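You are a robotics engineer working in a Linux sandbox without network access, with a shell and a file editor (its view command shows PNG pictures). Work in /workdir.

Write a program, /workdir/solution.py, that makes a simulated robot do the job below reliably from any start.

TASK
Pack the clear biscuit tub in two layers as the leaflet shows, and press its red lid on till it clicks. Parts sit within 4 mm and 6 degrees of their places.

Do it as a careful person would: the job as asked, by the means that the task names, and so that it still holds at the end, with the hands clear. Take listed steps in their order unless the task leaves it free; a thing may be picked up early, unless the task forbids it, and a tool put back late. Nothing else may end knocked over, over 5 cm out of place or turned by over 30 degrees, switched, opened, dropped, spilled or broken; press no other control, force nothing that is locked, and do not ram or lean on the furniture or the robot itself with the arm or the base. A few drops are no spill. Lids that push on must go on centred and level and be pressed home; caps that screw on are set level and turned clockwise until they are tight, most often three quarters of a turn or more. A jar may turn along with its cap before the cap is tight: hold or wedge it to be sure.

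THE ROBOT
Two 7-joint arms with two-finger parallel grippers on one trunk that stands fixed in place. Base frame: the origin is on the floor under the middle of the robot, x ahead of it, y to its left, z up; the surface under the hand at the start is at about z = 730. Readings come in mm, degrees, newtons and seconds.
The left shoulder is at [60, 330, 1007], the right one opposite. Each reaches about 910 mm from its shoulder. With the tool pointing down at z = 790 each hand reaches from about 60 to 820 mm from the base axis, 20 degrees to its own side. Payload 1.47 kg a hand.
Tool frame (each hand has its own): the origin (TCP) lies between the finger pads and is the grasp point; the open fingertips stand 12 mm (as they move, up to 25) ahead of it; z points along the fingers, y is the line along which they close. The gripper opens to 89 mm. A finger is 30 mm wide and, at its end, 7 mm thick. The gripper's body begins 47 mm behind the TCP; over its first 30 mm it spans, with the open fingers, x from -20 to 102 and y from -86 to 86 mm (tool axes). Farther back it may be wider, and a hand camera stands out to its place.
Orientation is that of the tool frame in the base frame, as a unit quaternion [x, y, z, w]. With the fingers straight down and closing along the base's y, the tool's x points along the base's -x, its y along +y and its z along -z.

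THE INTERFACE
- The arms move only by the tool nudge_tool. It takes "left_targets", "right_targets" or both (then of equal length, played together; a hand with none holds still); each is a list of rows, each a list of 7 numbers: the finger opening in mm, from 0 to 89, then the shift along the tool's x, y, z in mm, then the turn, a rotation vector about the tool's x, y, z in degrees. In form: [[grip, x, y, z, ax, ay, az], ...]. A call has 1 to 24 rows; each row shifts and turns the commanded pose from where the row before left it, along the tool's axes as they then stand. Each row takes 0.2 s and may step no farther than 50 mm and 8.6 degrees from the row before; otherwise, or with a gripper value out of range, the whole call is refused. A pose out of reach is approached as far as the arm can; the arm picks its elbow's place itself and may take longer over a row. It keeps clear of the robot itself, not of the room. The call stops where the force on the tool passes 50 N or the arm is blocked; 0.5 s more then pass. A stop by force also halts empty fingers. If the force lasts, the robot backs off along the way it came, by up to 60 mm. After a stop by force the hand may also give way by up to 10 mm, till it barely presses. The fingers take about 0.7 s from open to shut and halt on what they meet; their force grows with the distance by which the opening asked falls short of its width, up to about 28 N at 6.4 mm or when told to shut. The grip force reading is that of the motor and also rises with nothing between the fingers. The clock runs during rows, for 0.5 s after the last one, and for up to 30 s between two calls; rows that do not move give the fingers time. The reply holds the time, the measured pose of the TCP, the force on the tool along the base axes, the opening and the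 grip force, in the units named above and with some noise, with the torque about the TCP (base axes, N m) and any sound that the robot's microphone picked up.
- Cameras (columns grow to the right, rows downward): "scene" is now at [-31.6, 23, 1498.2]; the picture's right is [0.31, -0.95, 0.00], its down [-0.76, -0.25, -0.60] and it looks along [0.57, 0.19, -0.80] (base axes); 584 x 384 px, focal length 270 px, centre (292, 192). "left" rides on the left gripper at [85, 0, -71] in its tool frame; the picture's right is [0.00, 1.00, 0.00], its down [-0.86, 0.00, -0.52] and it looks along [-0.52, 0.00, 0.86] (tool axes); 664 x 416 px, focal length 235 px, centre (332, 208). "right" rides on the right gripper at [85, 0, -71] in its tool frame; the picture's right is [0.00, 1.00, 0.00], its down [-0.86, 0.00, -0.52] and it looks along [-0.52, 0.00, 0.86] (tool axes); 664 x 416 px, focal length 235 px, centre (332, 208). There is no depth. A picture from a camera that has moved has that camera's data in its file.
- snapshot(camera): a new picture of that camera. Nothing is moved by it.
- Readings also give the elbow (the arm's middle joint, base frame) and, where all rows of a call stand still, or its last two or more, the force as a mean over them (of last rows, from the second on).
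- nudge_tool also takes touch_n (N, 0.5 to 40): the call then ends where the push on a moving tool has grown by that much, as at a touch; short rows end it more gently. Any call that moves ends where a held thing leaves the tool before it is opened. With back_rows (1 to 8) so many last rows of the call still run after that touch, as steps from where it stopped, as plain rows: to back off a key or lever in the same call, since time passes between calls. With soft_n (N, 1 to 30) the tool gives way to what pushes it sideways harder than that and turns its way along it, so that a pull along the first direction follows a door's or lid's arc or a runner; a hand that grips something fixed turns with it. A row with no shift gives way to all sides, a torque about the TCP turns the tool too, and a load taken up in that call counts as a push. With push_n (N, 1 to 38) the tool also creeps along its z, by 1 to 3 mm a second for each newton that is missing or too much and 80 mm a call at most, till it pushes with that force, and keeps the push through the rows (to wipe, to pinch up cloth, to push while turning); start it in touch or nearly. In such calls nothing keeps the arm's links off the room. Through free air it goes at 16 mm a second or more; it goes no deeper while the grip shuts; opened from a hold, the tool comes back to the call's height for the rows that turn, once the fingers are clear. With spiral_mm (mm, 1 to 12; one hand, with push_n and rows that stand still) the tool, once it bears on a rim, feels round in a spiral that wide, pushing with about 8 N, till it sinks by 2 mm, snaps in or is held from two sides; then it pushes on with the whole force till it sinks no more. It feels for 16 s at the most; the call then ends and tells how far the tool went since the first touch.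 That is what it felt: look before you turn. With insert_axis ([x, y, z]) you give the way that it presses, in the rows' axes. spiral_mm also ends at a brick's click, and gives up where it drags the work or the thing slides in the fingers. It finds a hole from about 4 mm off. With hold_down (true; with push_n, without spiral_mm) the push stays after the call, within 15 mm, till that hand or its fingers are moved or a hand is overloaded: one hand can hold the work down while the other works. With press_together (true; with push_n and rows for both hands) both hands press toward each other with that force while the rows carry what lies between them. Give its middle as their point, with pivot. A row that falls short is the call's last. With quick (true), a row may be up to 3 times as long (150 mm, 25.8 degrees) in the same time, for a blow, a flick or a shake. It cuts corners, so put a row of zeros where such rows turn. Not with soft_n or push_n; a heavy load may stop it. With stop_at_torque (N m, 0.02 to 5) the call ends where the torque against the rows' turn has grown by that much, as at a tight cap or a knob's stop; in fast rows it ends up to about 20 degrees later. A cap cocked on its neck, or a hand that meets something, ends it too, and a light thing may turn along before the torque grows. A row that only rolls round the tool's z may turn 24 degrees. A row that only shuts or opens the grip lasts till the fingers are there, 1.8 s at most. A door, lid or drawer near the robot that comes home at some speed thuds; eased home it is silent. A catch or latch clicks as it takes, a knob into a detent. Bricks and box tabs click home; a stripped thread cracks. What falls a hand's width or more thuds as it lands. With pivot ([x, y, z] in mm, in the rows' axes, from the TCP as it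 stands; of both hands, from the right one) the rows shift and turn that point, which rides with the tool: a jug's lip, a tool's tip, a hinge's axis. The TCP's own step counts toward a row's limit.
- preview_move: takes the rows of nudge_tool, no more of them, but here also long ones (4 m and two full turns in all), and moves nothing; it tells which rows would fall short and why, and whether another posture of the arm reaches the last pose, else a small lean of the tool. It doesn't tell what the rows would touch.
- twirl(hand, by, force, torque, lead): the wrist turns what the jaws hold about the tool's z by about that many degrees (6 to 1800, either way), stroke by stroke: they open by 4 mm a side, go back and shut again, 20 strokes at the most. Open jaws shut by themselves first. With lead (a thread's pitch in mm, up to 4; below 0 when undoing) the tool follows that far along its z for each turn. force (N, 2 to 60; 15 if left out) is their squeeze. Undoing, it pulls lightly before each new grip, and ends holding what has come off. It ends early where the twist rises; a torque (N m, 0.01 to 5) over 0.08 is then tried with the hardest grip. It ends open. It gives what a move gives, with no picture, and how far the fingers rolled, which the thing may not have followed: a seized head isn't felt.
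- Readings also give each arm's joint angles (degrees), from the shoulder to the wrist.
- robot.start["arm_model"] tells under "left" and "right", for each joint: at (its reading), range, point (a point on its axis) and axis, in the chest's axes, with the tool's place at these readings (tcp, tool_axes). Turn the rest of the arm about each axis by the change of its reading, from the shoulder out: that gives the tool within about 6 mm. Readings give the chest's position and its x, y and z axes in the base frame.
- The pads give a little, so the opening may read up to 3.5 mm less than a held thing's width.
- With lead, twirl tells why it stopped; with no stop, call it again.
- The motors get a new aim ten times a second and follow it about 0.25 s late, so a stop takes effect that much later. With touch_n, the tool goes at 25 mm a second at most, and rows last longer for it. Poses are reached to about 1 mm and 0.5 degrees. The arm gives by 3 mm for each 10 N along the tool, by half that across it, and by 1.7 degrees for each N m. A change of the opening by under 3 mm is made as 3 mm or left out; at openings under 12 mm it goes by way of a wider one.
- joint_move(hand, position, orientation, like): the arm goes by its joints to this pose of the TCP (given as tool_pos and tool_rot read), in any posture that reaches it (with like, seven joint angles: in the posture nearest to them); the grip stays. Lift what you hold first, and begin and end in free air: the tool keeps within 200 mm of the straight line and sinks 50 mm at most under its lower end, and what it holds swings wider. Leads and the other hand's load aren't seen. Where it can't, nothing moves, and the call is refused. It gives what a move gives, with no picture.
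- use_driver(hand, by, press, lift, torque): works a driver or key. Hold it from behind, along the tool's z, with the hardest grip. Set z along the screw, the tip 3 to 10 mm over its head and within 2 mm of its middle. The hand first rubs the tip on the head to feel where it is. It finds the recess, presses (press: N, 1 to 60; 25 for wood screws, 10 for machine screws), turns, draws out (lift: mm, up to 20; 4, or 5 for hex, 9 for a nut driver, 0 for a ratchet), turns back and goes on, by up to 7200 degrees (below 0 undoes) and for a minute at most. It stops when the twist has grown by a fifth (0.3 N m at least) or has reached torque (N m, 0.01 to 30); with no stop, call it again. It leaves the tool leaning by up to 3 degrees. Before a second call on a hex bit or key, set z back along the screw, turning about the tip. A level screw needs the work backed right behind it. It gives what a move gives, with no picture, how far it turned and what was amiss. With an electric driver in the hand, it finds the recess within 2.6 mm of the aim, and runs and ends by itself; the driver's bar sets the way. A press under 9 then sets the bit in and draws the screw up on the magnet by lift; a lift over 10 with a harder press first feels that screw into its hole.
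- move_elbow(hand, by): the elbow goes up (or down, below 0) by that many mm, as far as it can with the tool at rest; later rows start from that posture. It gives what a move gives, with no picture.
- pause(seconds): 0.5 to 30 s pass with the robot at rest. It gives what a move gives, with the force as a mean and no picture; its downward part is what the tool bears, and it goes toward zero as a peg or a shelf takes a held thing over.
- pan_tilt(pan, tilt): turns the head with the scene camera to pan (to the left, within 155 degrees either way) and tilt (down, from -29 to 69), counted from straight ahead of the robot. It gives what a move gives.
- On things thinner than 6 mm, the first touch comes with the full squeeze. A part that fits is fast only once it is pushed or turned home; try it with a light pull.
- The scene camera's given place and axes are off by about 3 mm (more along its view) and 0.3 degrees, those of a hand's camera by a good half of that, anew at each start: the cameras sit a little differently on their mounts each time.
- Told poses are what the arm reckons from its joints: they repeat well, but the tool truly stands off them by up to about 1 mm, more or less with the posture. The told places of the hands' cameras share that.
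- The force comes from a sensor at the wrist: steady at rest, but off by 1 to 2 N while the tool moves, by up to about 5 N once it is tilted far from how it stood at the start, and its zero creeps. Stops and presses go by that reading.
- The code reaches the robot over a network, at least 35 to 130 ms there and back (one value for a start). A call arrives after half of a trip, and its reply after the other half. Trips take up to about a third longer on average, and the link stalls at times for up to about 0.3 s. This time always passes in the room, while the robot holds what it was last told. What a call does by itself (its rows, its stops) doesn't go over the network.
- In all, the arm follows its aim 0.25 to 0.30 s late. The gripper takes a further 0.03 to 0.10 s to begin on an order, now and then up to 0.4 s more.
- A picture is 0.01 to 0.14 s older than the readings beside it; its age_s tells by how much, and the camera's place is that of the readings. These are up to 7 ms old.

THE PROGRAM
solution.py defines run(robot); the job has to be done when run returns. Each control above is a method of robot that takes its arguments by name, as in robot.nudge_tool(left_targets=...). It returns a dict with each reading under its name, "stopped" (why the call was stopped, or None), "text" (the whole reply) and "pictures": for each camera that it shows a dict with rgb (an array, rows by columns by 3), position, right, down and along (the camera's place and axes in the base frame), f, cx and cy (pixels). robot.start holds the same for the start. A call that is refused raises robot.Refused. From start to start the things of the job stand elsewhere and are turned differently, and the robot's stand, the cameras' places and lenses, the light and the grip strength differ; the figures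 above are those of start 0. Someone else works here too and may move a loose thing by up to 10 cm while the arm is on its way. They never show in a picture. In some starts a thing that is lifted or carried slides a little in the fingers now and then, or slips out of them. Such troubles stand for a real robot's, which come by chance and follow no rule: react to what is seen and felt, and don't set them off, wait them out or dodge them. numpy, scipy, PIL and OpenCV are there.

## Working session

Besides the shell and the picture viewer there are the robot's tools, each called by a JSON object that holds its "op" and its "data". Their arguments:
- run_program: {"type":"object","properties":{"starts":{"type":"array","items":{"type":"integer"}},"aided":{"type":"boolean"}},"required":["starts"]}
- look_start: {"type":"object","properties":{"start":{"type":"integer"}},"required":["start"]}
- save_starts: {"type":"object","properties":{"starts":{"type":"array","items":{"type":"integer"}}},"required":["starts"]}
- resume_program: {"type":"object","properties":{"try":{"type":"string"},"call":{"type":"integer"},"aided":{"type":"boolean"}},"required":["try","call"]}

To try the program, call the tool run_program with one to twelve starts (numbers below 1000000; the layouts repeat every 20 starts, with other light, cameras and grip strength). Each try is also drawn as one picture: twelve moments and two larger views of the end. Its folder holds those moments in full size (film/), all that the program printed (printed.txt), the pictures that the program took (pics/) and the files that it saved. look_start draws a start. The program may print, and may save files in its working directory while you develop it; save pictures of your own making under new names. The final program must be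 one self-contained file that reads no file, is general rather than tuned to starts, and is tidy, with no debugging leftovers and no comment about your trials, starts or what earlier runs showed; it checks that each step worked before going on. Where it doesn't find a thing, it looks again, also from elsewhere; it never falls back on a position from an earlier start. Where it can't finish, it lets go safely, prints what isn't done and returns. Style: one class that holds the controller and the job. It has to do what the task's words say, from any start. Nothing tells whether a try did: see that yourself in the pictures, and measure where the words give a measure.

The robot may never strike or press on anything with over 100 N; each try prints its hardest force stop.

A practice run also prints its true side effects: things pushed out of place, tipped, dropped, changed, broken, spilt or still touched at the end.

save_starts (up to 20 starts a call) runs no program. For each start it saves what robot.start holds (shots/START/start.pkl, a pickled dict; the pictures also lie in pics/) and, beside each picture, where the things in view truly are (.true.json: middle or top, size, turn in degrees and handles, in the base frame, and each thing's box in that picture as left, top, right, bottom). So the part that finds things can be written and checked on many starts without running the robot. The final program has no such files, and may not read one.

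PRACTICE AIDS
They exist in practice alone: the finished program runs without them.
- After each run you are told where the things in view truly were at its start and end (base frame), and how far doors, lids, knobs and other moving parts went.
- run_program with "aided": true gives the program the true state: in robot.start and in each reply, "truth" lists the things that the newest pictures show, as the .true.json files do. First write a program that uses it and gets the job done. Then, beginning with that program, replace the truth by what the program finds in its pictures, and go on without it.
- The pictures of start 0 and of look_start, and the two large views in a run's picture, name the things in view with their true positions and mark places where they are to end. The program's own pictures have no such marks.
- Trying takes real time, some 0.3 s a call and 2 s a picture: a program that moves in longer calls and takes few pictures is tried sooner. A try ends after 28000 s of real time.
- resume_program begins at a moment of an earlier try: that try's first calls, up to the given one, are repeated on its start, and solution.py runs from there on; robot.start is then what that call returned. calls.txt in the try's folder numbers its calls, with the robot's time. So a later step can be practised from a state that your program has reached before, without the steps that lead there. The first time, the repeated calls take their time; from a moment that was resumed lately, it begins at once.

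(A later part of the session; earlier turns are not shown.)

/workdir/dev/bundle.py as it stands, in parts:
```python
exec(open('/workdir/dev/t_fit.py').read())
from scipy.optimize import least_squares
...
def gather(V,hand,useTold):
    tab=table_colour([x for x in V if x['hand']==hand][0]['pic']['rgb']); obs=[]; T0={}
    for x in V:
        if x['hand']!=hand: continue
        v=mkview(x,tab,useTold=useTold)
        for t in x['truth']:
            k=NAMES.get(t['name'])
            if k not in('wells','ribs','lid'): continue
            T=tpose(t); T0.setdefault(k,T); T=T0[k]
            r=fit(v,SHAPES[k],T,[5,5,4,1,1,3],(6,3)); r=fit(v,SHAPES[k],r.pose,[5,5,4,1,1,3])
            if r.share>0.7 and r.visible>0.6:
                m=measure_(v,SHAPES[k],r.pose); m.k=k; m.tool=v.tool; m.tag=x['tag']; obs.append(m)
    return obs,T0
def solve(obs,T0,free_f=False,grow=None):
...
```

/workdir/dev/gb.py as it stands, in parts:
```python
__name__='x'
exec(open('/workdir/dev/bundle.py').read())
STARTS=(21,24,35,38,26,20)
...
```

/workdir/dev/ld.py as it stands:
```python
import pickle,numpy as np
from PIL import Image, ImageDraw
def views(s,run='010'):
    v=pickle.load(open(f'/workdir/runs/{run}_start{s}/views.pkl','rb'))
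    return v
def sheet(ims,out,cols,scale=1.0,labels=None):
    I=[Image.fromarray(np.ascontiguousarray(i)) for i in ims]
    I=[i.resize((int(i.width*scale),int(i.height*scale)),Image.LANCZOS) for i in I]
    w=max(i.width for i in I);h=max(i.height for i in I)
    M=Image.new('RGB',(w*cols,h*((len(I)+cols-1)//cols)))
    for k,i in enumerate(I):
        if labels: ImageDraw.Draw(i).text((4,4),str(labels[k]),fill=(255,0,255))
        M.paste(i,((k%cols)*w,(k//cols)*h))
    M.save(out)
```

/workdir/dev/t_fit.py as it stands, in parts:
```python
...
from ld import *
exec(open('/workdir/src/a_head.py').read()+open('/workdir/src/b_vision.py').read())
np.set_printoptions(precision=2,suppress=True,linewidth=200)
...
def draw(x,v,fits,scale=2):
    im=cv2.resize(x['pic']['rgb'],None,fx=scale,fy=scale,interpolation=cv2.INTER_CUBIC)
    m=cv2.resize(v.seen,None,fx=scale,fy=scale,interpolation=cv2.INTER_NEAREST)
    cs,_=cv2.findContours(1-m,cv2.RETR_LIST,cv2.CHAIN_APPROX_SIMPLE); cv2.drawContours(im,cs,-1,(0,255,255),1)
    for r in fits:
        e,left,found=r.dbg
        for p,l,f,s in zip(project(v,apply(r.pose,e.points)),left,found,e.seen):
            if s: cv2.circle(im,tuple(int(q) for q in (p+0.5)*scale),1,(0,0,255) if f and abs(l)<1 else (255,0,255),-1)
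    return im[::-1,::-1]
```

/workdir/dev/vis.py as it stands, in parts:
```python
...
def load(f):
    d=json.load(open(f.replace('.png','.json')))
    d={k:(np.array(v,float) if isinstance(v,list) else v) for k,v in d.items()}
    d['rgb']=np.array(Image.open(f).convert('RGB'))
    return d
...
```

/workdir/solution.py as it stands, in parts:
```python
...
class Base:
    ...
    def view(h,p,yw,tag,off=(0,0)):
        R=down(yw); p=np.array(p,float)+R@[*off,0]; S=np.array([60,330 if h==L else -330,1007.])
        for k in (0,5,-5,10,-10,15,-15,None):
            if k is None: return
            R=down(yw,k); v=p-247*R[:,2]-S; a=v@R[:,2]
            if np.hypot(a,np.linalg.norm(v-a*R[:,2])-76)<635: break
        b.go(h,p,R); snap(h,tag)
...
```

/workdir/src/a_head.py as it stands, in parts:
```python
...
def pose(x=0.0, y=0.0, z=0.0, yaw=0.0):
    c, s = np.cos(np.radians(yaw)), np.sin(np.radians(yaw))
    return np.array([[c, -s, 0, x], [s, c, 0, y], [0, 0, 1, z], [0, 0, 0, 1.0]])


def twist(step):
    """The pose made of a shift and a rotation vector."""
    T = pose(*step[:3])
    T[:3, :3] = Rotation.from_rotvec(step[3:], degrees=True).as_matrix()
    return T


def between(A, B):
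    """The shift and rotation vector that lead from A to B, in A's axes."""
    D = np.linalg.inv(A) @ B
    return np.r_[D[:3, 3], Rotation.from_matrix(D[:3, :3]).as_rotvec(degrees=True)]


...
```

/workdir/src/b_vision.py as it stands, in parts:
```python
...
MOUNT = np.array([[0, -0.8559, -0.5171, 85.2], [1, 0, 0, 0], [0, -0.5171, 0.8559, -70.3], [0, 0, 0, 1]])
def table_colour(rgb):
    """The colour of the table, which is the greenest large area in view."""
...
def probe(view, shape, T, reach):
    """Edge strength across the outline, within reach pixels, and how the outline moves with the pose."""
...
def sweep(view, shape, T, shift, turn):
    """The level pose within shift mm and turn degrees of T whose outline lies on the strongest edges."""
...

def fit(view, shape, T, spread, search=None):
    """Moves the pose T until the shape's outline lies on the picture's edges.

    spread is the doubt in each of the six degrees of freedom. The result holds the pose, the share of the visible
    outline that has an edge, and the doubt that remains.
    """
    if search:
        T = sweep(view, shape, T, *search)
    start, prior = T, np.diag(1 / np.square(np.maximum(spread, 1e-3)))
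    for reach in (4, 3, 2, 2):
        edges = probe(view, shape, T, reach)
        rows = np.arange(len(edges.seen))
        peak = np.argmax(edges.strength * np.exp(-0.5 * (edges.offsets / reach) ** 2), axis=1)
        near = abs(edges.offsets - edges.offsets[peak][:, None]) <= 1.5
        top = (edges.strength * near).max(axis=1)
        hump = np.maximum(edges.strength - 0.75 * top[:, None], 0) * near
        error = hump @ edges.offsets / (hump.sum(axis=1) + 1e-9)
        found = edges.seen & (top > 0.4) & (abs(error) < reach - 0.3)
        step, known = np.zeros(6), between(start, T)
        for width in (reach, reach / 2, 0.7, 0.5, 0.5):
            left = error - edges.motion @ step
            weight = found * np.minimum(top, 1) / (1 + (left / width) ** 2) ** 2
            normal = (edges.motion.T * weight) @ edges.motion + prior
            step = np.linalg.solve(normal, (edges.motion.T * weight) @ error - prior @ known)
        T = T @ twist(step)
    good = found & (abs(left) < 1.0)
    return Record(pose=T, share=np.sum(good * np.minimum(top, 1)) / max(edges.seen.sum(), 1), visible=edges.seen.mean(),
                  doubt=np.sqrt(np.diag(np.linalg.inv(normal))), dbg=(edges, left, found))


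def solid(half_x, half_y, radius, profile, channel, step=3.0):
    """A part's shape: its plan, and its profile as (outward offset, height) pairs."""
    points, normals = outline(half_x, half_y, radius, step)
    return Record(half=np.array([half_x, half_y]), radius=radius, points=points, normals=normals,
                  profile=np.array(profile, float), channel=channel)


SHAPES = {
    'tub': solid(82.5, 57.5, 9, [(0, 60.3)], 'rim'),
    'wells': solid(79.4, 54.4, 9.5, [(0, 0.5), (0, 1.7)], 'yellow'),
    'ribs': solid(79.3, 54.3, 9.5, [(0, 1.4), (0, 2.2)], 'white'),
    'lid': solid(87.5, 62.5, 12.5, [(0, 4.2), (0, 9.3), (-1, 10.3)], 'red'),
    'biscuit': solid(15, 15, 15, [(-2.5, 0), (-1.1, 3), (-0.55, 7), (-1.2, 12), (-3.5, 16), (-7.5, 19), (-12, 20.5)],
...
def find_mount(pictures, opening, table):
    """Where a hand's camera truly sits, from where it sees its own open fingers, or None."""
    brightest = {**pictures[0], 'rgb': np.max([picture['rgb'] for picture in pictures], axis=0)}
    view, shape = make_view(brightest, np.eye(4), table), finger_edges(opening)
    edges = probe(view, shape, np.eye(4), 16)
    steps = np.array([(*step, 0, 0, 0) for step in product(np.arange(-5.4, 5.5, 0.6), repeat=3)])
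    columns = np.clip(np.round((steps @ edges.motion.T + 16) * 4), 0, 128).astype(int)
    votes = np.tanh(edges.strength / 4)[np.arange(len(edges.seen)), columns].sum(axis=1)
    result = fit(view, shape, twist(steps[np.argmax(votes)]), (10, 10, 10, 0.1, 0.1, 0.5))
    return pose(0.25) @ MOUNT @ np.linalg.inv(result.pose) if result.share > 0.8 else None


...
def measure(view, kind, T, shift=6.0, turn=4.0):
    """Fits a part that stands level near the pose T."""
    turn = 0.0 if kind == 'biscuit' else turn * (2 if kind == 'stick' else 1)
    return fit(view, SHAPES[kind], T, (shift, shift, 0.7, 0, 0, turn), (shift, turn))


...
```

View /workdir/start0/pics/000_scene.png

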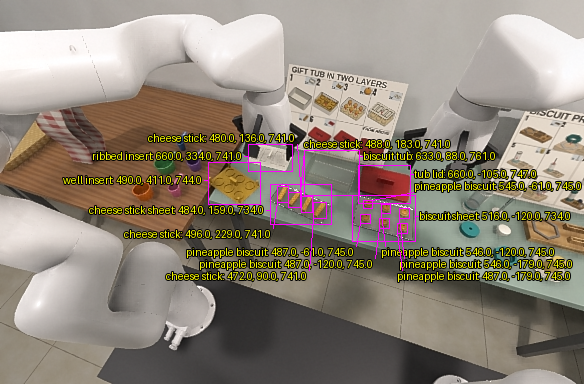

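```bash
cd /workdir && sed -n '/^def run/,$p' runs/007_start0/solution.py; tail -60 runs/007_start0/printed.txt | cut -c1-220
```

```text
def run(robot):
    b=Base(robot); L='left'
    b.go('right',[450,-300,950],down(-10),g=89)
    b.go(L,[335,150,850],down(45),g=30)
    for d in (5,14,30,38,44,48,52,56):
        b.go(L,[335,150,754.6-d])
        b.go(L,[352 if d>36 else 358,150,754.6-d])
        r=b.go(L,b.cmd[L][0]+[24,0,0],step=1,touch_n=2)
        print('TOUCH',d,b.pose(L)[0],r['left_force'],r['stopped'] is not None)
        b.go(L,[335,150,754.6-d])
    b.go(L,[335,150,850],g=89)
    b.go(L,[470,160,860],down(0,55)); b.go(L,[460,160,812],down(0,55)); b.snap(L)
    b.go(L,[470,160,860],down(0,55));b.go(L,[470,-120,860],down(0,55)); b.go(L,[470,-120,812],down(0,55)); b.snap(L)
    b.go(L,[470,-120,880],down(0,55))
    b.go(L,[490,300,900],down(30))
    T=np.array([633,88.]); ty=-4
    b.go(L,[490,411,850],down(70),g=30)
    b.go(L,[490,411,765])
    b.go(L,g=0,still=3,tag='grip')
    b.go(L,[490,411,840])
    b.go(L,[*T,840],down(90+ty))
    b.go(L,[*T,815],step=2,touch_n=3,tag='enter')
    b.go(L,[*T,774],step=4,touch_n=3,tag='enter')
    b.go(L,[*T,760],step=1,touch_n=3,tag='floor')
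    b.go(L,g=16,still=3)
    b.go(L,[*T,880],g=16); b.go(L,g=0,still=2)
    b.go(L,[*T,800]); b.go(L,[*T,778],step=1,touch_n=2,tag='fintop'); b.go(L,[*T,880])
    b.go(L,[660,334,850],down(10),g=20); b.go(L,[660,334,850],down(0)); 
    b.go(L,g=0,still=2); b.go(L,[660,334,786]); b.go(L,[660,334,770],step=1,touch_n=2,tag='ribfintop'); b.go(L,[660,334,800]); b.go(L,g=20,still=2)
    b.go(L,[660,334,775]); b.go(L,[660,334,755],step=1,touch_n=2,tag='ribtop')
    b.go(L,b.cmd[L][0]+[0,0,2])
    b.go(L,g=0,still=3,tag='grip')
    b.go(L,[660,334,845]); b.snap(L)
    b.go(L,[*T,845],down(ty)); b.snap(L)
    b.go(L,[*T,815],step=2,touch_n=3,tag='enter'); b.snap(L)
    b.go(L,[*T,792],step=1,touch_n=3,tag='posts')
    b.go(L,g=16,still=3)
    b.go(L,[*T,880]); b.go(L,g=89,still=2); b.snap(L); b.truth(['tub','insert'])
    a=np.radians(ty); ex=np.array([np.cos(a),np.sin(a)]); ey=np.array([-np.sin(a),np.cos(a)])
    S=[(496,229,-5),(488,183,-14),(480,136,-7),(472,90,-16)]
    for (x,y,yaw),v in zip(S,(56,23,-23,-56)):
        b.go(L,[x,y,840],down(yaw),g=28)
        b.go(L,[x,y,734+25+6.5]); b.go(L,g=10,still=3,tag='grip')
        b.go(L,[x,y,840]); b.snap(L)
        w=T+v*ey
        b.go(L,[*w,840],down(ty)); b.snap(L)
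        b.go(L,[*w,810],step=4,touch_n=2); b.go(L,[*w,790],step=1,touch_n=2,tag='set')
        b.go(L,g=19,still=3,tag='open')
        b.go(L,[*w,860]); b.snap(L); b.truth(['tub','insert','stick'])
    b.go(L,[450,350,950],down(20),g=89)
    Rr='right'
    b.go(Rr,[660,-105,850],down(-90),g=0); b.go(Rr,[660,-105,800]); b.go(Rr,[660,-105,780],step=1,touch_n=2,tag='handletop');b.go(Rr,[660,-105,810]);b.go(Rr,g=34,still=3)
    b.go(Rr,[660,-105,780]); b.go(Rr,[660,-105,760],step=1,touch_n=2,tag='lidtop')
    b.go(Rr,b.cmd[Rr][0]+[0,0,2]); b.go(Rr,g=0,still=3,tag='grip'); z=b.cmd[Rr][0][2]
    b.go(Rr,[660,-105,z+85]); b.snap(Rr)
    b.go(Rr,[*T,z+85],down(-90+ty)); b.snap(Rr)
    b.go(Rr,[*T,z+70]); b.snap(Rr)
    b.go(Rr,[*T,z+48],step=1,touch_n=3,tag='lid'); print(z,b.last['right_moment']); b.snap(Rr); b.truth(['tub'])
    for f in (8,8,10,10):
        r=b.go(Rr,b.cmd[Rr][0]-[0,0,12],step=0.5,touch_n=f,tag='press'); print(r['right_moment']); b.truth(['tub lid'])
    b.go(Rr,g=30,still=3); b.go(Rr,[600,0,900]); b.snap(Rr); b.truth()
    pickle.dump(b.log,open('log.pkl','wb'))
 l t 194.2 to [629.1  32.1 840. ] err [-0.1 -0.4 -1.1] [0.  0.  0.1] F [0.0, 0.0, 0.0] open 15.6 18.5 J7 -143.7  
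 l t 196.8 to [629.1  32.1 810. ] err [-0.3 -0.6 -0.8] [-0.2 -0.1  0.2] F [0.2, 0.3, 0.1] open 15.6 18.3 J7 -143.0  
set l t 200.5 to [629.1  32.1 790. ] err [ 0.1 -0.7  7.2] [-0.2 -0.1  0.2] F [-0.3, 0.4, 0.6] open 15.6 18.3 J7 -142.7 stopped in row 15 (left hand): the force on the tool changed by as muc 
open l t 202.2 to [629.1  32.1 797.2] err [ 0.1 -0.7  0. ] [-0.2 -0.1  0.2] F [0.0, 0.2, 0.1] open 18.7 0.1 J7 -142.7  
 l t 203.3 to [629.1  32.1 860. ] err [-0.5 -0.7 -0.1] [-0.2 -0.1  0.2] F [0.1, 0.4, -0.3] open 18.7 0.0 J7 -144.0  
   T biscuit tub [632.0, 87.0, 761.0] -94.0 0 [730.0, 792.0]
   T well insert [634.0, 88.0, 748.0] 86.0 0 [734.0, 763.0]
   T ribbed insert [632.0, 88.0, 774.0] -93.0 0 [763.0, 786.0]
   T cheese stick [638.0, 144.0, 773.0] -94.0 0 [766.0, 781.0]
   T cheese stick [635.0, 111.0, 773.0] -94.0 0 [766.0, 781.0]
   T cheese stick [632.0, 66.0, 773.0] -94.0 0 [766.0, 781.0]
   T cheese stick [630.0, 31.0, 773.0] -94.0 0 [766.0, 781.0]
   T tub lid [660.0, -105.0, 747.0] -90.0 0 [730.0, 765.0]
 l t 206.0 to [450. 350. 950.] err [-0.7 -0.2 -0.8] [-0.3 -0.2  0. ] F [0.0, 0.3, -0.2] open 88.8 0.1 J7 -168.5  
 r t 208.7 to [ 660. -105.  850.] err [0.  0.1 1.7] [-0.2  0.1 -0.2] F [0.4, 0.3, 0.4] open 0.0 22.9 J7 -91.3  
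 r t 209.8 to [ 660. -105.  800.] err [0.4 0.5 1. ] [ 0.1 -0.2  0.2] F [0.2, 0.2, 0.3] open 0.0 22.8 J7 -93.5  
handletop r t 213.4 to [ 660. -105.  780.] err [0.  0.4 9.4] [ 0.1 -0.1  0.2] F [0.1, 0.6, 0.6] open 0.0 22.8 J7 -93.7 stopped in row 15 (right hand): the force on the tool changed by as mu 
 r t 214.3 to [ 660. -105.  810.] err [-1.   0.7 -0.1] [ 0.1 -0.2  0.2] F [0.0, 0.2, -0.2] open 0.0 22.8 J7 -93.1  
 r t 216.2 to [ 660. -105.  810.] err [-0.8  0.5  0.1] [ 0.1 -0.2  0.2] F [0.3, 0.3, -0.2] open 34.1 0.1 J7 -93.1  
 r t 217.2 to [ 660. -105.  780.] err [-0.1  0.  -0.2] [ 0.1 -0.1  0.2] F [0.3, 0.4, -0.2] open 34.1 0.0 J7 -93.6  
lidtop r t 221.1 to [ 660. -105.  760.] err [-0.3  0.4  5.6] [ 0.1 -0.1  0.2] F [0.1, 0.1, 0.8] open 34.1 0.2 J7 -93.8 stopped in row 17 (right hand): the force on the tool changed by as mu 
 r t 222.1 to [ 660.  -105.   767.6] err [-0.2  0.5  0.4] [ 0.1 -0.2  0.2] F [-0.3, 0.2, 0.2] open 34.1 0.0 J7 -93.7  
grip r t 223.9 to [ 660.  -105.   767.6] err [-0.3  0.5  0.3] [ 0.1 -0.2  0.2] F [-0.1, 0.5, 0.1] open 16.1 28.2 J7 -93.8  
 r t 225.1 to [ 660.  -105.   852.6] err [-0.7  0.7 -1.1] [0.  0.  0.2] F [0.0, 0.1, -1.4] open 16.1 28.5 J7 -91.4  
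 r t 227.0 to [633.   88.  852.6] err [-0.5  0.3  0.2] [ 0.3 -0.2  0.2] F [0.2, -0.4, -0.9] open 16.1 28.2 J7 -62.9  
 r t 228.3 to [633.   88.  837.6] err [-0.7 -0.2  0.4] [ 0.3 -0.2  0.2] F [0.2, 0.4, -0.7] open 16.1 28.2 J7 -63.5  
lid r t 232.9 to [633.   88.  815.6] err [-0.8  0.   7.8] [ 0.2 -0.3  0.2] F [0.5, 0.0, 1.0] open 16.1 27.9 J7 -63.8 stopped in row 19 (right hand): the force on the tool changed by as mu 
767.6 [-0.11, 0.02, 0.0]
   T biscuit tub [633.0, 88.0, 761.0] -94.0 0 [730.0, 792.0]
   T tub lid [632.0, 88.0, 803.0] -94.0 0 [785.0, 821.0]
press r t 236.6 to [633.   88.  811.4] err [-0.4 -0.1 11.9] [ 0.2 -0.3  0.2] F [0.0, 0.1, 1.0] open 16.1 27.8 J7 -63.7 stopped in row 14 (right hand): the force on the tool changed by as mu 
[-0.16, 0.01, 0.0]
   T tub lid [633.0, 88.0, 803.0] -94.0 0 [785.0, 820.0]
press r t 240.0 to [633.   88.  811.3] err [-0.7 -0.2 12. ] [ 0.2 -0.3  0.2] F [-0.2, 0.2, 0.9] open 16.1 28.0 J7 -63.7 stopped in row 14 (right hand): the force on the tool changed by as mu 
[-0.17, -0.01, -0.01]
   T tub lid [632.0, 88.0, 803.0] -94.0 0 [785.0, 820.0]
press r t 244.2 to [633.   88.  811.3] err [-0.3 -0.1 12. ] [ 0.2 -0.3  0.2] F [0.0, 0.2, 1.7] open 16.1 28.0 J7 -63.5 stopped in row 17 (right hand): the force on the tool changed by as mu 
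[-0.16, 0.01, 0.0]
   T tub lid [633.0, 88.0, 803.0] -94.0 0 [785.0, 820.0]
press r t 248.3 to [633.   88.  811.3] err [-0.3  0.  12. ] [ 0.2 -0.3  0.2] F [-0.2, 0.2, 1.3] open 16.1 27.9 J7 -63.4 stopped in row 17 (right hand): the force on the tool changed by as mu 
[-0.14, -0.02, -0.01]
   T tub lid [633.0, 88.0, 803.0] -94.0 0 [785.0, 820.0]
 r t 250.0 to [633.   88.  823.3] err [-0.3  0.1  0. ] [ 0.2 -0.3  0.2] F [-0.1, 0.5, 0.7] open 30.0 0.0 J7 -63.4  {'heard': 'snap'}
 r t 251.4 to [600.   0. 900.] err [-0.5 -0.2 -0.9] [ 0.3 -0.2  0.2] F [0.1, 0.2, 0.0] open 30.0 0.0 J7 -74.6  
   T biscuit tub [633.0, 88.0, 761.0] -94.0 0 [730.0, 792.0]
   T well insert [634.0, 89.0, 748.0] 86.0 0 [734.0, 763.0]
   T ribbed insert [633.0, 89.0, 774.0] -93.0 0 [763.0, 786.0]
   T pineapple biscuit [545.0, -61.0, 745.0] 90.0 0 [734.0, 755.0]
   T pineapple biscuit [546.0, -120.0, 745.0] 130.0 0 [734.0, 755.0]
   T pineapple biscuit [546.0, -179.0, 745.0] 170.0 0 [734.0, 755.0]
   T pineapple biscuit [487.0, -61.0, 745.0] -150.0 0 [734.0, 755.0]
   T pineapple biscuit [487.0, -120.0, 745.0] -110.0 0 [734.0, 755.0]
   T pineapple biscuit [487.0, -179.0, 745.0] -70.0 0 [734.0, 755.0]
   T cheese stick [638.0, 144.0, 773.0] -94.0 0 [766.0, 781.0]
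   T cheese stick [635.0, 112.0, 773.0] -94.0 0 [766.0, 781.0]
   T cheese stick [632.0, 67.0, 773.0] -94.0 0 [766.0, 781.0]
   T cheese stick [630.0, 32.0, 773.0] -94.0 0 [766.0, 781.0]
   T tub lid [633.0, 88.0, 803.0] -94.0 0 [785.0, 820.0]
   T biscuit sheet [516.0, -120.0, 734.0] -90.0 0 [730.0, 738.0]
   T cheese stick sheet [484.0, 159.0, 734.0] -100.0 0 [730.0, 738.0]
```

```bash
cd /workdir && for r in 008 009; do sed -n '/^def run/,$p' runs/${r}_start0/solution.py; tail -40 runs/${r}_start0/printed.txt | cut -c1-200; done
```

```text
def run(robot):
    b=Base(robot); H='right'; b.grip[H]=0
    T=np.array([633,88.]); z=767.6
    for off in ((0,1.5),(0,2.5),(0,4),(0,-1.5),(0,-2.5),(1.5,0),(2.5,0),(-1.5,0),(-2.5,0)):
        b.go(H,[*(T+off),z+67],down(-94))
        r=b.go(H,[*(T+off),z+50],step=0.8,touch_n=2,tag='lid%s'%(off,)); print(r['right_moment']); b.truth(['biscuit tub','tub lid'])
        b.go(H,[*(T+off),z+67])
    b.go(H,[*T,z+67]); b.go(H,[*T,z+50],step=0.8,touch_n=2,tag='lid'); b.truth(['tub'])
    b.go(H,g=30,still=5,tag='open'); b.go(H,[*T,z+100],tag='up'); b.go(H,g=0,still=5,tag='shut'); b.go(H,[*T,z+83])
    b.go(H,[*T,z+70],step=0.8,touch_n=2,tag='on'); b.truth(['tub'])
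    for f in (4,8,12,18,26,35):
        r=b.go(H,still=5,push_n=f,tag='push%d'%f); b.truth(['tub lid'])
        b.go(H,still=2,tag='wait')
    b.go(H,[*T,z+100],tag='up');b.go(H,g=30,still=3,tag='open'); b.go(H,[*T,z+57]); b.go(H,g=0,still=3,tag='shut')
    b.go(H,[*T,z+67],step=0.5,touch_n=6,tag='pull');b.truth(['tub'])
    b.go(H,[*T,z+55],step=0.7,touch_n=3,tag='down');b.truth(['tub'])
    b.go(H,g=30,still=3,tag='open')
 r t 272.0 to [633.   88.  834.6] err [0.4 0.4 0.5] [-0.1  0.1 -0.5] F [-0.1, 0.6, -0.8] open 16.1 28.0 J7 -61.5  
lid r t 274.9 to [633.   88.  817.6] err [ 0.   0.4 11.5] [-0.3  0.  -0.3] F [0.3, 0.1, 0.9] open 16.1 27.9 J7 -61.6 stopped in row 11 (right hand): the force on the tool changed by as mu 
   T biscuit tub [633.0, 85.0, 761.0] -94.0 0 [730.0, 792.0]
   T tub lid [633.0, 88.0, 809.0] -94.0 0 [790.0, 827.0]
open r t 277.0 to [633.   88.  829.1] err [0.1 0.4 0.1] [-0.3  0.  -0.5] F [0.2, 0.1, 0.3] open 30.0 0.1 J7 -61.6  
up r t 278.0 to [633.   88.  867.6] err [0.4 0.6 1.2] [-0.2 -0.1 -0.3] F [0.0, -0.1, 0.8] open 30.0 0.1 J7 -59.8  
shut r t 280.2 to [633.   88.  867.6] err [0.  0.4 0. ] [-0.2  0.  -0.3] F [0.0, 0.4, 0.3] open 0.0 21.5 J7 -59.9  
 r t 281.1 to [633.   88.  850.6] err [0.6 0.4 0.2] [-0.2  0.  -0.3] F [0.0, 0.7, 0.4] open 0.0 22.0 J7 -60.6  
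on r t 282.9 to [633.   88.  837.6] err [ 0.2  0.6 10.9] [-0.3  0.  -0.3] F [-0.6, 0.5, 0.9] open 0.0 21.8 J7 -60.7 stopped in row 5 (right hand): the force on the tool changed by as muc 
   T biscuit tub [633.0, 85.0, 761.0] -94.0 0 [730.0, 792.0]
   T tub lid [633.0, 89.0, 806.0] -94.0 2 [785.0, 827.0]
push4 r t 284.8 to [633.   88.  848.5] err [ 0.3  0.7 -0.1] [-0.3 -0.2 -0.3] F [-0.9, 0.1, 4.4] open 0.0 22.1 J7 -60.7  
   T tub lid [633.0, 89.0, 806.0] -94.0 2 [784.0, 827.0]
wait r t 286.1 to [633.   88.  848.5] err [ 0.3  0.7 -0.1] [-0.3 -0.2 -0.3] F [-0.9, 0.1, 4.5] open 0.0 22.0 J7 -60.7  
push8 r t 288.0 to [633.   88.  848.5] err [ 0.4  0.9 -0.2] [-0.3 -0.3 -0.3] F [-2.0, -0.7, 8.0] open 0.0 22.4 J7 -60.6  
   T tub lid [633.0, 89.0, 806.0] -94.0 3 [784.0, 827.0]
wait r t 289.3 to [633.   88.  848.5] err [ 0.4  1.  -0.2] [-0.3 -0.3 -0.3] F [-1.6, -0.6, 8.0] open 0.0 22.1 J7 -60.6  
push12 r t 291.2 to [633.   88.  848.5] err [ 0.6  1.2 -0.4] [-0.2 -0.3 -0.1] F [-1.2, -0.9, 12.6] open 0.0 22.2 J7 -60.9  
   T tub lid [633.0, 89.0, 805.0] -94.0 3 [784.0, 827.0]
wait r t 292.5 to [633.   88.  848.5] err [ 0.6  1.3 -0.4] [-0.2 -0.3 -0.1] F [-1.1, -0.8, 12.4] open 0.0 22.0 J7 -60.9  
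push18 r t 294.4 to [633.   88.  848.5] err [ 0.7  1.4 -0.5] [-0.2 -0.5 -0.2] F [-3.4, -1.1, 18.6] open 0.0 21.8 J7 -61.0  
   T tub lid [634.0, 89.0, 805.0] -94.0 3 [784.0, 827.0]
wait r t 295.7 to [633.   88.  848.5] err [ 0.8  1.5 -0.5] [-0.  -0.5 -0.1] F [-3.0, -1.0, 18.5] open 0.0 21.9 J7 -61.0  
push26 r t 297.6 to [633.   88.  848.5] err [ 1.   1.9 -0.8] [-0.3 -0.7 -0.1] F [-5.6, -3.0, 26.0] open 0.0 21.9 J7 -60.9  
   T tub lid [634.0, 90.0, 805.0] -94.0 3 [784.0, 827.0]
wait r t 299.0 to [633.   88.  848.5] err [ 1.1  2.2 -0.8] [-0.1 -0.7 -0.1] F [-5.2, -2.6, 25.8] open 0.0 22.2 J7 -60.9  
push35 r t 300.9 to [633.   88.  848.5] err [ 1.5  2.5 -0.9] [-0.3 -1.  -0.1] F [-7.3, -4.4, 35.5] open 0.0 22.0 J7 -60.8  
   T tub lid [635.0, 90.0, 805.0] -94.0 3 [783.0, 827.0]
wait r t 302.2 to [633.   88.  848.5] err [ 1.6  2.8 -0.8] [-0.3 -1.  -0.1] F [-6.6, -4.0, 35.2] open 0.0 22.0 J7 -60.8  
up r t 303.2 to [633.   88.  867.6] err [  1.5   2.6 -19.6] [ 0.2 -0.7  0. ] F [1.1, 2.4, 12.0] open 0.0 21.7 J7 -61.0  
open r t 305.5 to [633.   88.  867.6] err [  1.2   2.7 -19.3] [ 0.1 -0.7  0. ] F [-0.3, 0.3, 0.4] open 30.0 0.1 J7 -60.9  
 r t 306.6 to [633.   88.  824.6] err [ 1.4  2.3 -0.2] [-0.1 -0.1  0.1] F [-1.6, 0.9, 3.6] open 30.0 0.1 J7 -61.1 stopped in row 1 (right hand): the force on the tool passed its limit  {'stops so far'
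shut r t 308.6 to [634.4  90.3 824.4] err [-0.3 -0.5  0.6] [ 0.   0.2 -0. ] F [-0.6, 0.8, 3.4] open 16.1 27.5 J7 -61.2  {'stops so far': '1, the hardest at 50 N'}
pull r t 313.7 to [633.   88.  834.6] err [-0.2  0.1 -0.4] [0. 0. 0.] F [0.3, 0.3, -0.7] open 16.1 27.8 J7 -61.5  {'stops so far': '1, the hardest at 50 N'}
   T biscuit tub [634.0, 86.0, 761.0] -94.0 0 [730.0, 792.0]
   T tub lid [633.0, 88.0, 815.0] -94.0 3 [793.0, 836.0]
down r t 317.8 to [633.   88.  822.6] err [ 0.1 -0.2  2.5] [ 0.3 -0.  -0.1] F [0.1, 0.2, 0.7] open 16.1 27.8 J7 -62.1 stopped in row 17 (right hand): the force on the tool changed by as mu {'stops so 
   T biscuit tub [633.0, 86.0, 761.0] -94.0 0 [730.0, 792.0]
   T tub lid [633.0, 88.0, 806.0] -94.0 2 [784.0, 827.0]
open r t 319.5 to [633.   88.  825.1] err [ 0.  -0.1  0. ] [-0.1 -0.2 -0.1] F [-0.1, 0.3, 0.3] open 30.0 0.0 J7 -61.7  {'stops so far': '1, the hardest at 50 N'}
def run(robot):
    b=Base(robot); H='right'; b.grip[H]=0
    T=np.array([632.7,86.8]); z=767.6
    b.go(H,[*T,z+67],down(-94)); b.go(H,[*T,z+50],step=0.8,touch_n=1.5,tag='lid'); b.truth(['tub'])
    b.go(H,still=10,tag='wait')
    b.go(H,g=30,still=5,tag='open'); b.go(H,[*T,z+100],tag='up'); b.go(H,g=0,still=5,tag='shut'); b.go(H,[*T,z+83])
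    b.go(H,[*T,z+70],step=0.8,touch_n=2,tag='on'); b.truth(['tub lid'])
    for f in (4,8,12,18,26):
        r=b.go(H,b.cmd[H][0]-[0,0,14],step=0.6,touch_n=f,tag='push%d'%f); b.truth(['tub lid'])
        b.go(H,still=2,tag='wait'); b.go(H,b.cmd[H][0]+[0,0,2],still=3,tag='off')
    b.go(H,[*T,z+100],tag='up');b.go(H,g=30,still=3,tag='open'); b.go(H,[*T,z+58],step=4,touch_n=3); b.go(H,g=0,still=3,tag='shut')
    b.go(H,[*T,z+67],step=0.5,touch_n=6,tag='pull');b.truth(['tub'])
    b.go(H,[*T,z+55],step=0.7,touch_n=3,tag='down');b.truth(['tub'])
    b.go(H,g=30,still=3,tag='open')
   T biscuit tub [632.0, 87.0, 761.0] -94.0 0 [730.0, 792.0]
   T tub lid [633.0, 87.0, 803.0] -94.0 0 [785.0, 821.0]
wait r t 236.1 to [632.7  86.8 823.8] err [-0.2  0.6  0. ] [ 0.1  0.2 -0.3] F [0.0, 0.4, 0.2] open 16.1 28.2 J7 -63.0  
open r t 238.2 to [632.7  86.8 823.8] err [-0.2  0.6  0. ] [ 0.1  0.2 -0.3] F [0.3, 0.7, 0.3] open 30.0 0.1 J7 -63.0  
up r t 239.9 to [632.7  86.8 867.6] err [-0.2  1.1 -1.9] [ 0.1  0.2 -0.3] F [0.1, 0.4, 0.3] open 30.0 0.0 J7 -61.1  
shut r t 243.1 to [632.7  86.8 867.6] err [-0.1  0.2 -0.6] [ 0.2  0.3 -0.3] F [0.1, 0.2, -0.1] open 0.0 21.6 J7 -61.2  
 r t 244.0 to [632.7  86.8 850.6] err [0.6 0.4 0. ] [ 0.1  0.2 -0.3] F [-0.1, 0.6, 0.7] open 0.0 22.1 J7 -61.8  
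on r t 246.6 to [632.7  86.8 837.6] err [0.  0.6 7.3] [ 0.2  0.3 -0.3] F [-0.1, 0.2, 0.5] open 0.0 21.6 J7 -62.0 stopped in row 10 (right hand): the force on the tool changed by as mu 
   T tub lid [633.0, 87.0, 803.0] -94.0 0 [785.0, 820.0]
push4 r t 248.5 to [632.7  86.8 830.9] err [ 0.   0.5 14. ] [ 0.2  0.3 -0.3] F [0.2, 0.3, 1.0] open 0.0 21.9 J7 -62.0 stopped in row 6 (right hand): the force on the tool changed by as muc 
   T tub lid [633.0, 87.0, 803.0] -94.0 0 [785.0, 820.0]
wait r t 249.8 to [632.7  86.8 844.9] err [0.  0.5 0. ] [ 0.1  0.2 -0.3] F [-0.1, 0.2, 0.5] open 0.0 21.5 J7 -62.0  
off r t 251.3 to [632.7  86.8 846.9] err [0.2 0.5 0. ] [ 0.1  0.2 -0.3] F [0.1, 0.5, 0.3] open 0.0 21.8 J7 -61.9  {'heard': 'snap'}
push8 r t 254.9 to [632.7  86.8 832.9] err [ 0.1  0.2 12. ] [ 0.2  0.3 -0.3] F [-0.2, -0.1, 0.7] open 0.0 21.8 J7 -61.9 stopped in row 14 (right hand): the force on the tool changed by as mu 
   T tub lid [633.0, 87.0, 803.0] -94.0 0 [785.0, 820.0]
wait r t 256.2 to [632.7  86.8 844.9] err [0.2 0.2 0. ] [ 0.2  0.3 -0.3] F [-0.2, 0.1, 0.3] open 0.0 21.4 J7 -61.9  
off r t 257.7 to [632.7  86.8 846.9] err [0.1 0.4 0. ] [ 0.1  0.2 -0.3] F [0.1, 0.2, 0.4] open 0.0 21.8 J7 -61.9  
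push12 r t 262.3 to [632.7  86.8 832.9] err [ 0.3  0.5 11.8] [ 0.2 -0.  -0.3] F [0.0, -0.3, 0.9] open 0.0 22.2 J7 -61.9 stopped in row 20 (right hand): the force on the tool changed by as mu 
   T tub lid [633.0, 88.0, 803.0] -94.0 0 [785.0, 820.0]
wait r t 263.6 to [632.7  86.8 844.7] err [0.3 0.6 0. ] [ 0.2 -0.  -0.3] F [0.0, -0.2, 0.5] open 0.0 21.8 J7 -61.9  
off r t 265.1 to [632.7  86.8 846.7] err [0.3 0.5 0.4] [ 0.2 -0.  -0.3] F [0.2, 0.3, 0.3] open 0.0 21.6 J7 -61.9  
push18 r t 270.7 to [632.7  86.8 832.7] err [ 0.4  1.  12. ] [ 0.1 -0.6 -0.3] F [-2.4, -2.3, 16.0] open 0.0 21.9 J7 -62.1  
   T tub lid [634.0, 88.0, 803.0] -94.0 0 [785.0, 820.0]
wait r t 272.0 to [632.7  86.8 832.7] err [ 0.5  1.1 12. ] [ 0.1 -0.6 -0.2] F [-2.2, -2.1, 15.8] open 0.0 22.0 J7 -62.1  
off r t 273.5 to [632.7  86.8 834.7] err [ 0.6  1.1 10. ] [ 0.1 -0.6 -0.2] F [-1.8, -1.8, 14.8] open 0.0 21.8 J7 -62.0  
push26 r t 279.0 to [632.7  86.8 820.7] err [ 1.2  1.6 23.8] [ 0.1 -1.  -0.1] F [-6.4, -4.7, 31.7] open 0.0 21.9 J7 -62.1  
   T tub lid [635.0, 89.0, 803.0] -94.0 0 [785.0, 820.0]
wait r t 280.4 to [632.7  86.8 820.7] err [ 1.4  1.7 23.8] [ 0.1 -1.  -0.1] F [-6.4, -4.9, 31.6] open 0.0 22.2 J7 -62.1  
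off r t 281.9 to [632.7  86.8 822.7] err [ 1.6  1.9 21.8] [ 0.2 -0.9 -0.1] F [-5.1, -3.6, 29.1] open 0.0 21.7 J7 -62.1  
up r t 282.8 to [632.7  86.8 867.6] err [ 0.2  0.6 -2.1] [ 0.   0.  -0.3] F [-0.2, 0.5, -0.7] open 0.0 22.1 J7 -60.7  
open r t 284.6 to [632.7  86.8 867.6] err [ 0.1  0.2 -1.1] [ 0.1  0.4 -0.3] F [-0.4, 0.4, 0.0] open 30.0 0.1 J7 -60.4  
 r t 287.5 to [632.7  86.8 825.6] err [-0.3  0.9 -0.5] [ 0.1  0.4 -0.3] F [0.1, 0.4, 0.3] open 30.0 0.1 J7 -61.7  
shut r t 289.4 to [632.7  86.8 825.6] err [-0.1  0.5 -0.6] [ 0.   0.3 -0.3] F [0.0, -0.1, 0.5] open 16.1 27.6 J7 -61.7  
pull r t 293.7 to [632.7  86.8 834.6] err [ 0.1  0.7 -1.3] [-0.1  0.4 -0.3] F [-0.2, 0.1, -3.5] open 16.1 27.5 J7 -61.4  
   T biscuit tub [632.0, 88.0, 769.0] -94.0 0 [738.0, 801.0]
   T tub lid [633.0, 88.0, 811.0] -94.0 0 [794.0, 829.0]
down r t 297.8 to [632.7  86.8 822.6] err [0.3 0.4 2.3] [ 0.   0.3 -0.3] F [-0.4, 0.2, -1.9] open 16.1 27.9 J7 -61.7 stopped in row 17 (right hand): the force on the tool changed by as mu 
   T biscuit tub [633.0, 88.0, 761.0] -94.0 0 [730.0, 792.0]
   T tub lid [633.0, 88.0, 803.0] -94.0 0 [785.0, 820.0]
open r t 299.5 to [632.7  86.8 824.9] err [0.3 0.4 0. ] [ 0.   0.3 -0.3] F [-0.4, 0.2, 0.1] open 30.0 0.1 J7 -61.7  
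```

```bash
cd /workdir && ls runs/006_start0/pics | head -50; python3 - <<'E'
import pickle,sys
sys.path.insert(0,'dev')
from ld import *
L=pickle.load(open('runs/006_start0/log.pkl','rb'))
for i,x in enumerate(L):
    h=list(x['pictures'])[0]
    print(i,h,x.get(h+'_tool_pos'),x.get(h+'_opening'))
L=pickle.load(open('runs/007_start0/log.pkl','rb'))
for i,x in enumerate(L):
    h=list(x['pictures'])[0]
    print(i,h,x.get(h+'_tool_pos'),x.get(h+'_opening'))
E
```

```text
000_left.json
000_left.png
000_right.json
000_right.png
000_scene.json
000_scene.png
031_left.json
031_left.png
036_left.json
036_left.png
038_left.json
038_left.png
041_left.json
041_left.png
045_left.json
045_left.png
050_left.json
050_left.png
052_left.json
052_left.png
059_left.json
059_left.png
061_left.json
061_left.png
067_left.json
067_left.png
069_left.json
069_left.png
075_left.json
075_left.png
078_left.json
078_left.png
084_left.json
084_left.png
086_left.json
086_left.png
092_left.json
092_left.png
095_left.json
095_left.png
101_left.json
101_left.png
103_left.json
103_left.png
109_left.json
109_left.png
112_left.json
112_left.png
118_left.json
118_left.png
0 left [490.2, 411.5, 850.2] 29.5
1 left [489.7, 411.4, 840.2] 10.1
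2 left [633.0, 88.5, 840.0] 10.1
3 left [633.0, 88.3, 815.1] 10.1
4 left [633.5, 88.6, 767.5] 10.1
5 left [633.1, 88.1, 880.4] 88.8
6 left [692.8, 87.4, 880.4] 88.8
7 left [539.2, -61.5, 836.8] 24.5
8 left [644.8, 122.1, 836.1] 24.5
9 left [660.0, 132.4, 769.7] 32.4
10 left [643.1, 120.5, 840.6] 32.4
11 left [545.7, -119.3, 836.9] 27.6
12 left [661.6, 86.2, 839.6] 27.6
13 left [661.1, 86.3, 772.9] 31.9
14 left [660.5, 86.7, 844.1] 31.9
15 left [546.4, -179.0, 837.4] 28.3
16 left [650.8, 19.3, 838.4] 28.3
17 left [663.0, 18.3, 819.1] 31.9
18 left [650.5, 17.4, 841.7] 31.7
19 left [486.8, -61.7, 837.9] 27.6
20 left [614.9, 153.3, 838.6] 27.6
21 left [624.2, 150.0, 819.7] 32.4
22 left [614.9, 162.5, 842.4] 32.4
23 left [487.1, -119.3, 835.9] 24.7
24 left [604.4, 89.1, 839.6] 24.7
25 left [617.6, 83.9, 817.9] 31.9
26 left [605.7, 90.7, 843.9] 31.9
27 left [495.0, -178.3, 836.9] 24.0
28 left [620.6, 53.1, 836.0] 24.0
29 left [621.9, 45.6, 814.2] 32.4
30 left [623.1, 59.0, 839.5] 32.4
0 left [459.3, 159.5, 811.7] 88.3
1 left [470.0, -120.4, 812.2] 88.3
2 left [659.9, 333.4, 845.1] 7.9
3 left [632.7, 87.5, 844.8] 7.9
4 left [633.3, 88.7, 825.9] 7.9
5 left [632.3, 88.3, 880.5] 88.8
6 left [495.1, 228.5, 840.0] 15.6
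7 left [636.6, 144.1, 839.7] 15.6
8 left [637.0, 143.6, 860.2] 18.7
9 left [487.1, 183.3, 840.1] 15.6
10 left [634.9, 110.8, 840.3] 15.6
11 left [634.6, 110.9, 859.2] 18.7
12 left [479.5, 135.8, 839.1] 15.6
13 left [631.3, 65.0, 839.7] 15.6
14 left [631.5, 64.6, 860.2] 18.7
15 left [471.3, 89.7, 838.8] 15.6
16 left [629.0, 31.7, 838.9] 15.6
17 left [628.6, 31.4, 859.9] 18.7
18 right [659.3, -104.3, 851.5] 16.1
19 right [632.5, 88.3, 852.8] 16.1
20 right [632.3, 87.8, 838.0] 16.1
21 right [632.2, 88.0, 823.4] 16.1
22 right [599.5, -0.2, 899.1] 30.0
```

```bash
cd /workdir && python3 - <<'E'
import pickle,sys
sys.path.insert(0,'dev')
from ld import *
A=pickle.load(open('runs/006_start0/log.pkl','rb'))
B=pickle.load(open('runs/007_start0/log.pkl','rb'))
ims=[list(x['pictures'].values())[0]['rgb'][::-1,::-1] for x in (A[2],A[16],A[30],B[3],B[13],B[19])]
sheet(ims,'/tmp/m.png',2,1.0)
E
```

```text
(no output)
```

View /tmp/m.png

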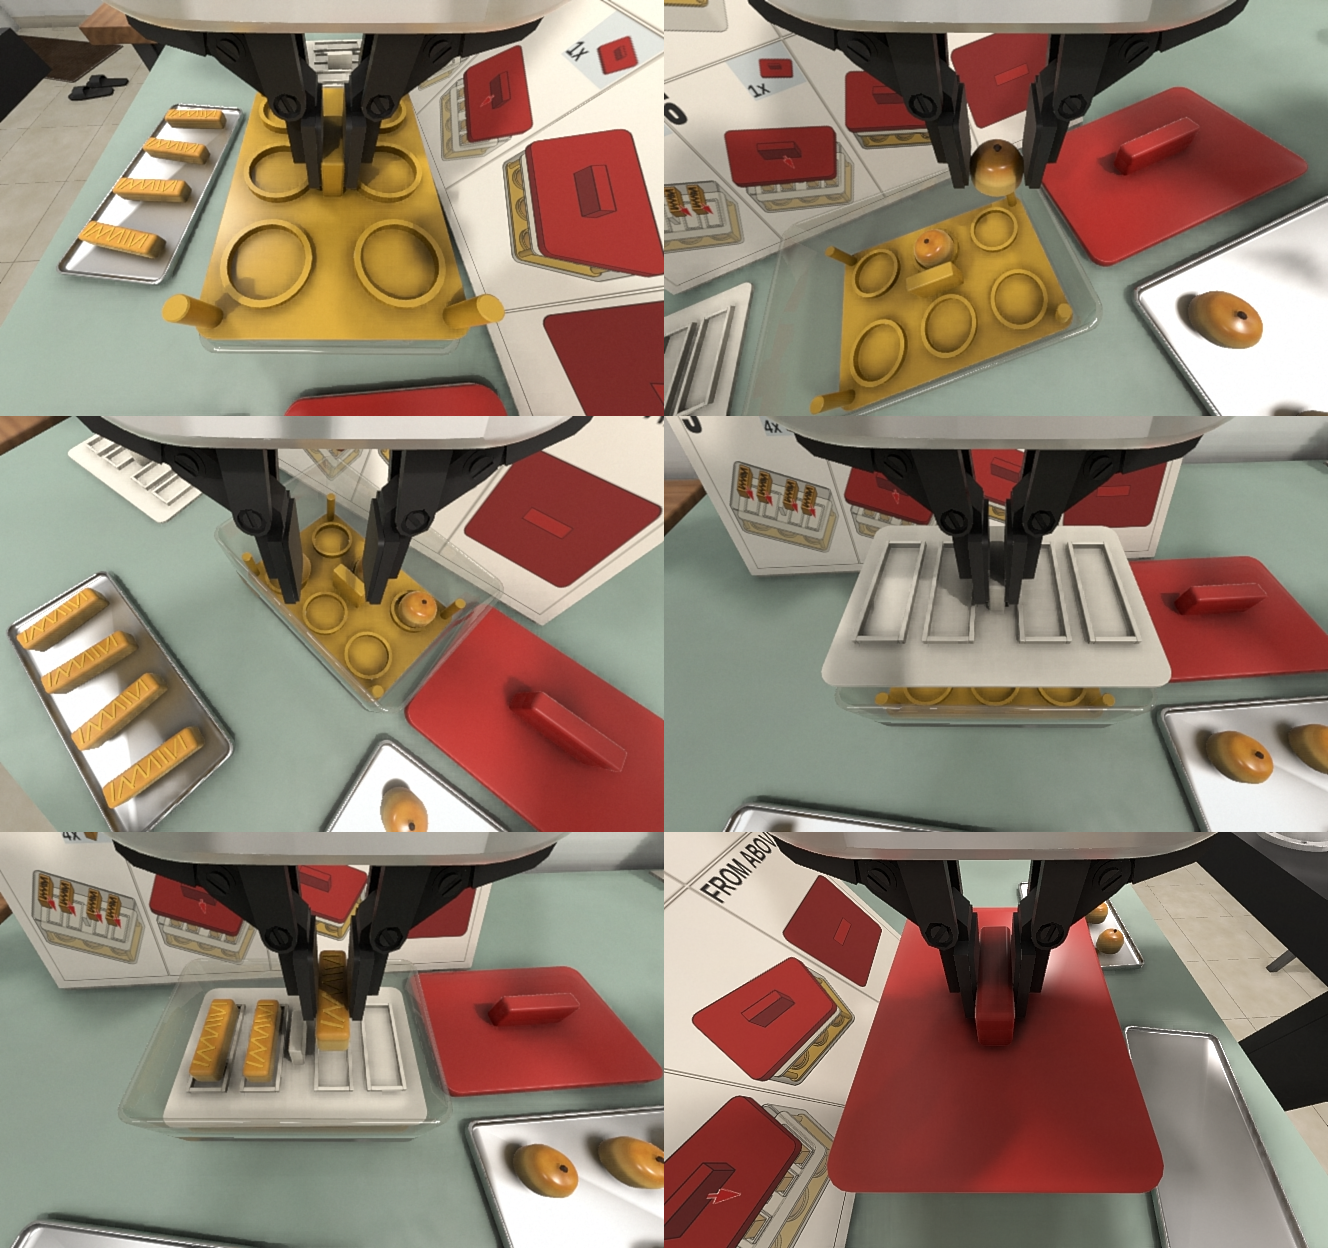

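```bash
cd /workdir && python3 - <<'E'
import re
s=open('src/b_vision.py').read()
old=s[s.index("def fit(view, shape"):s.index("def solid(")]
new='''def fit(views, shape, T, spread, search=None):
    """Moves the pose T until the shape's outline lies on the edges in these views.

    spread is the doubt in each of the six degrees of freedom, and search the shift and turn to sweep in the first view.
    The result holds the pose, the share of the visible outline that has an edge, and the doubt that remains.
    """
    if search:
        T = sweep(views[0], shape, T, *search)
    start, prior = T, np.diag(1 / np.square(np.maximum(spread, 1e-3)))
    for reach in (4, 3, 2, 2):
        probes = [probe(view, shape, T, reach) for view in views]
        offsets = probes[0].offsets
        strength, motion, seen = (np.concatenate([getattr(edges, name) for edges in probes])
                                  for name in ('strength', 'motion', 'seen'))
        peak = np.argmax(strength * np.exp(-0.5 * (offsets / reach) ** 2), axis=1)
        near = abs(offsets - offsets[peak][:, None]) <= 1.5
        top = (strength * near).max(axis=1)
        hump = np.maximum(strength - 0.75 * top[:, None], 0) * near
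        error = hump @ offsets / (hump.sum(axis=1) + 1e-9)
        found = seen & (top > 0.4) & (abs(error) < reach - 0.3)
        step, known = np.zeros(6), between(start, T)
        for width in (reach, reach / 2, 0.7, 0.5, 0.5):
            left = error - motion @ step
            weight = found * np.minimum(top, 1) / (1 + (left / width) ** 2) ** 2
            normal = (motion.T * weight) @ motion + prior
            step = np.linalg.solve(normal, (motion.T * weight) @ error - prior @ known)
        T = T @ twist(step)
    good = found & (abs(left) < 1.0)
    return Record(pose=T, share=np.sum(good * np.minimum(top, 1)) / max(seen.sum(), 1), visible=seen.mean(),
                  doubt=np.sqrt(np.diag(np.linalg.inv(normal))), dbg=(probes, left, found))


'''
s=s.replace(old,new)
s=s.replace("result = fit(view, shape, twist","result = fit([view], shape, twist").replace("return fit(view, SHAPES[kind], T, (shift","return fit([view], SHAPES[kind], T, (shift")
open('src/b_vision.py','w').write(s)
s=open('dev/t_fit.py').read()
s=s.replace("e,left,found=r.dbg","e,left,found=r.dbg; e=e[0]").replace("NAMES={","KIND={").replace("NAMES[","KIND[")
open('dev/t_fit.py','w').write(s)
s=open('dev/bundle.py').read()
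s=s.replace("NAMES.get","KIND.get").replace("fit(v,","fit([v],")
open('dev/bundle.py','w').write(s)
E
cat > /tmp/t12.py <<'E'
src=open('/workdir/dev/bundle.py').read().split("if __name__")[0]; exec(src)
import time
D=[]
for s in (20,21,24,26,35,38):
    V=views(s,'012')
    for hand in('left','right'):
        P=[x for x in V if x['hand']==hand]; tab=table_colour(P[0]['pic']['rgb'])
        M=find_mount([x['pic'] for x in P[:2]],88.8,tab)
        obs,T0=gather(V,hand,False)
        p,r,ks=solve(obs,T0)
        B=pose(*p[:3])@MOUNT@twist(np.r_[0,0,0,p[3:6]])
        if M is None: print(s,hand,'none'); continue
        d=np.r_[B[:3,3]-M[:3,3],between(M,B)[3:]]; D.append(d); print(s,hand[0],len(obs),d)
print(np.mean(D,0),np.std(D,0))
E
python3 /tmp/t12.py
```

```text
20 l 48 [-0.8  -0.13 -0.08  0.1   0.06 -0.02]
20 r 11 [-0.43 -0.29 -0.43 -0.    0.09 -0.01]
21 l 49 [-0.35  0.45 -0.09 -0.05 -0.1  -0.07]
21 r 12 [-0.41  0.61 -0.51  0.08 -0.08 -0.02]
24 l 48 [-0.78  0.09 -0.36  0.11 -0.06 -0.08]
24 r 11 [ 0.24 -0.19  0.48 -0.28  0.02  0.06]
26 l 45 [-0.31  0.07  0.45 -0.08 -0.04  0.05]
26 r 11 [-0.52  0.55  0.12 -0.14 -0.18  0.16]
35 l 51 [-0.69  0.18  0.01 -0.04 -0.04 -0.11]
35 r 11 [-0.38 -0.18  0.4  -0.05  0.08  0.03]
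38 l 50 [-0.65  0.15 -0.22  0.06 -0.05 -0.18]
38 r 12 [-0.77 -0.08 -0.41  0.13 -0.    0.06]
[-0.49  0.1  -0.05 -0.01 -0.02 -0.01] [0.28 0.29 0.34 0.11 0.07 0.09]
```

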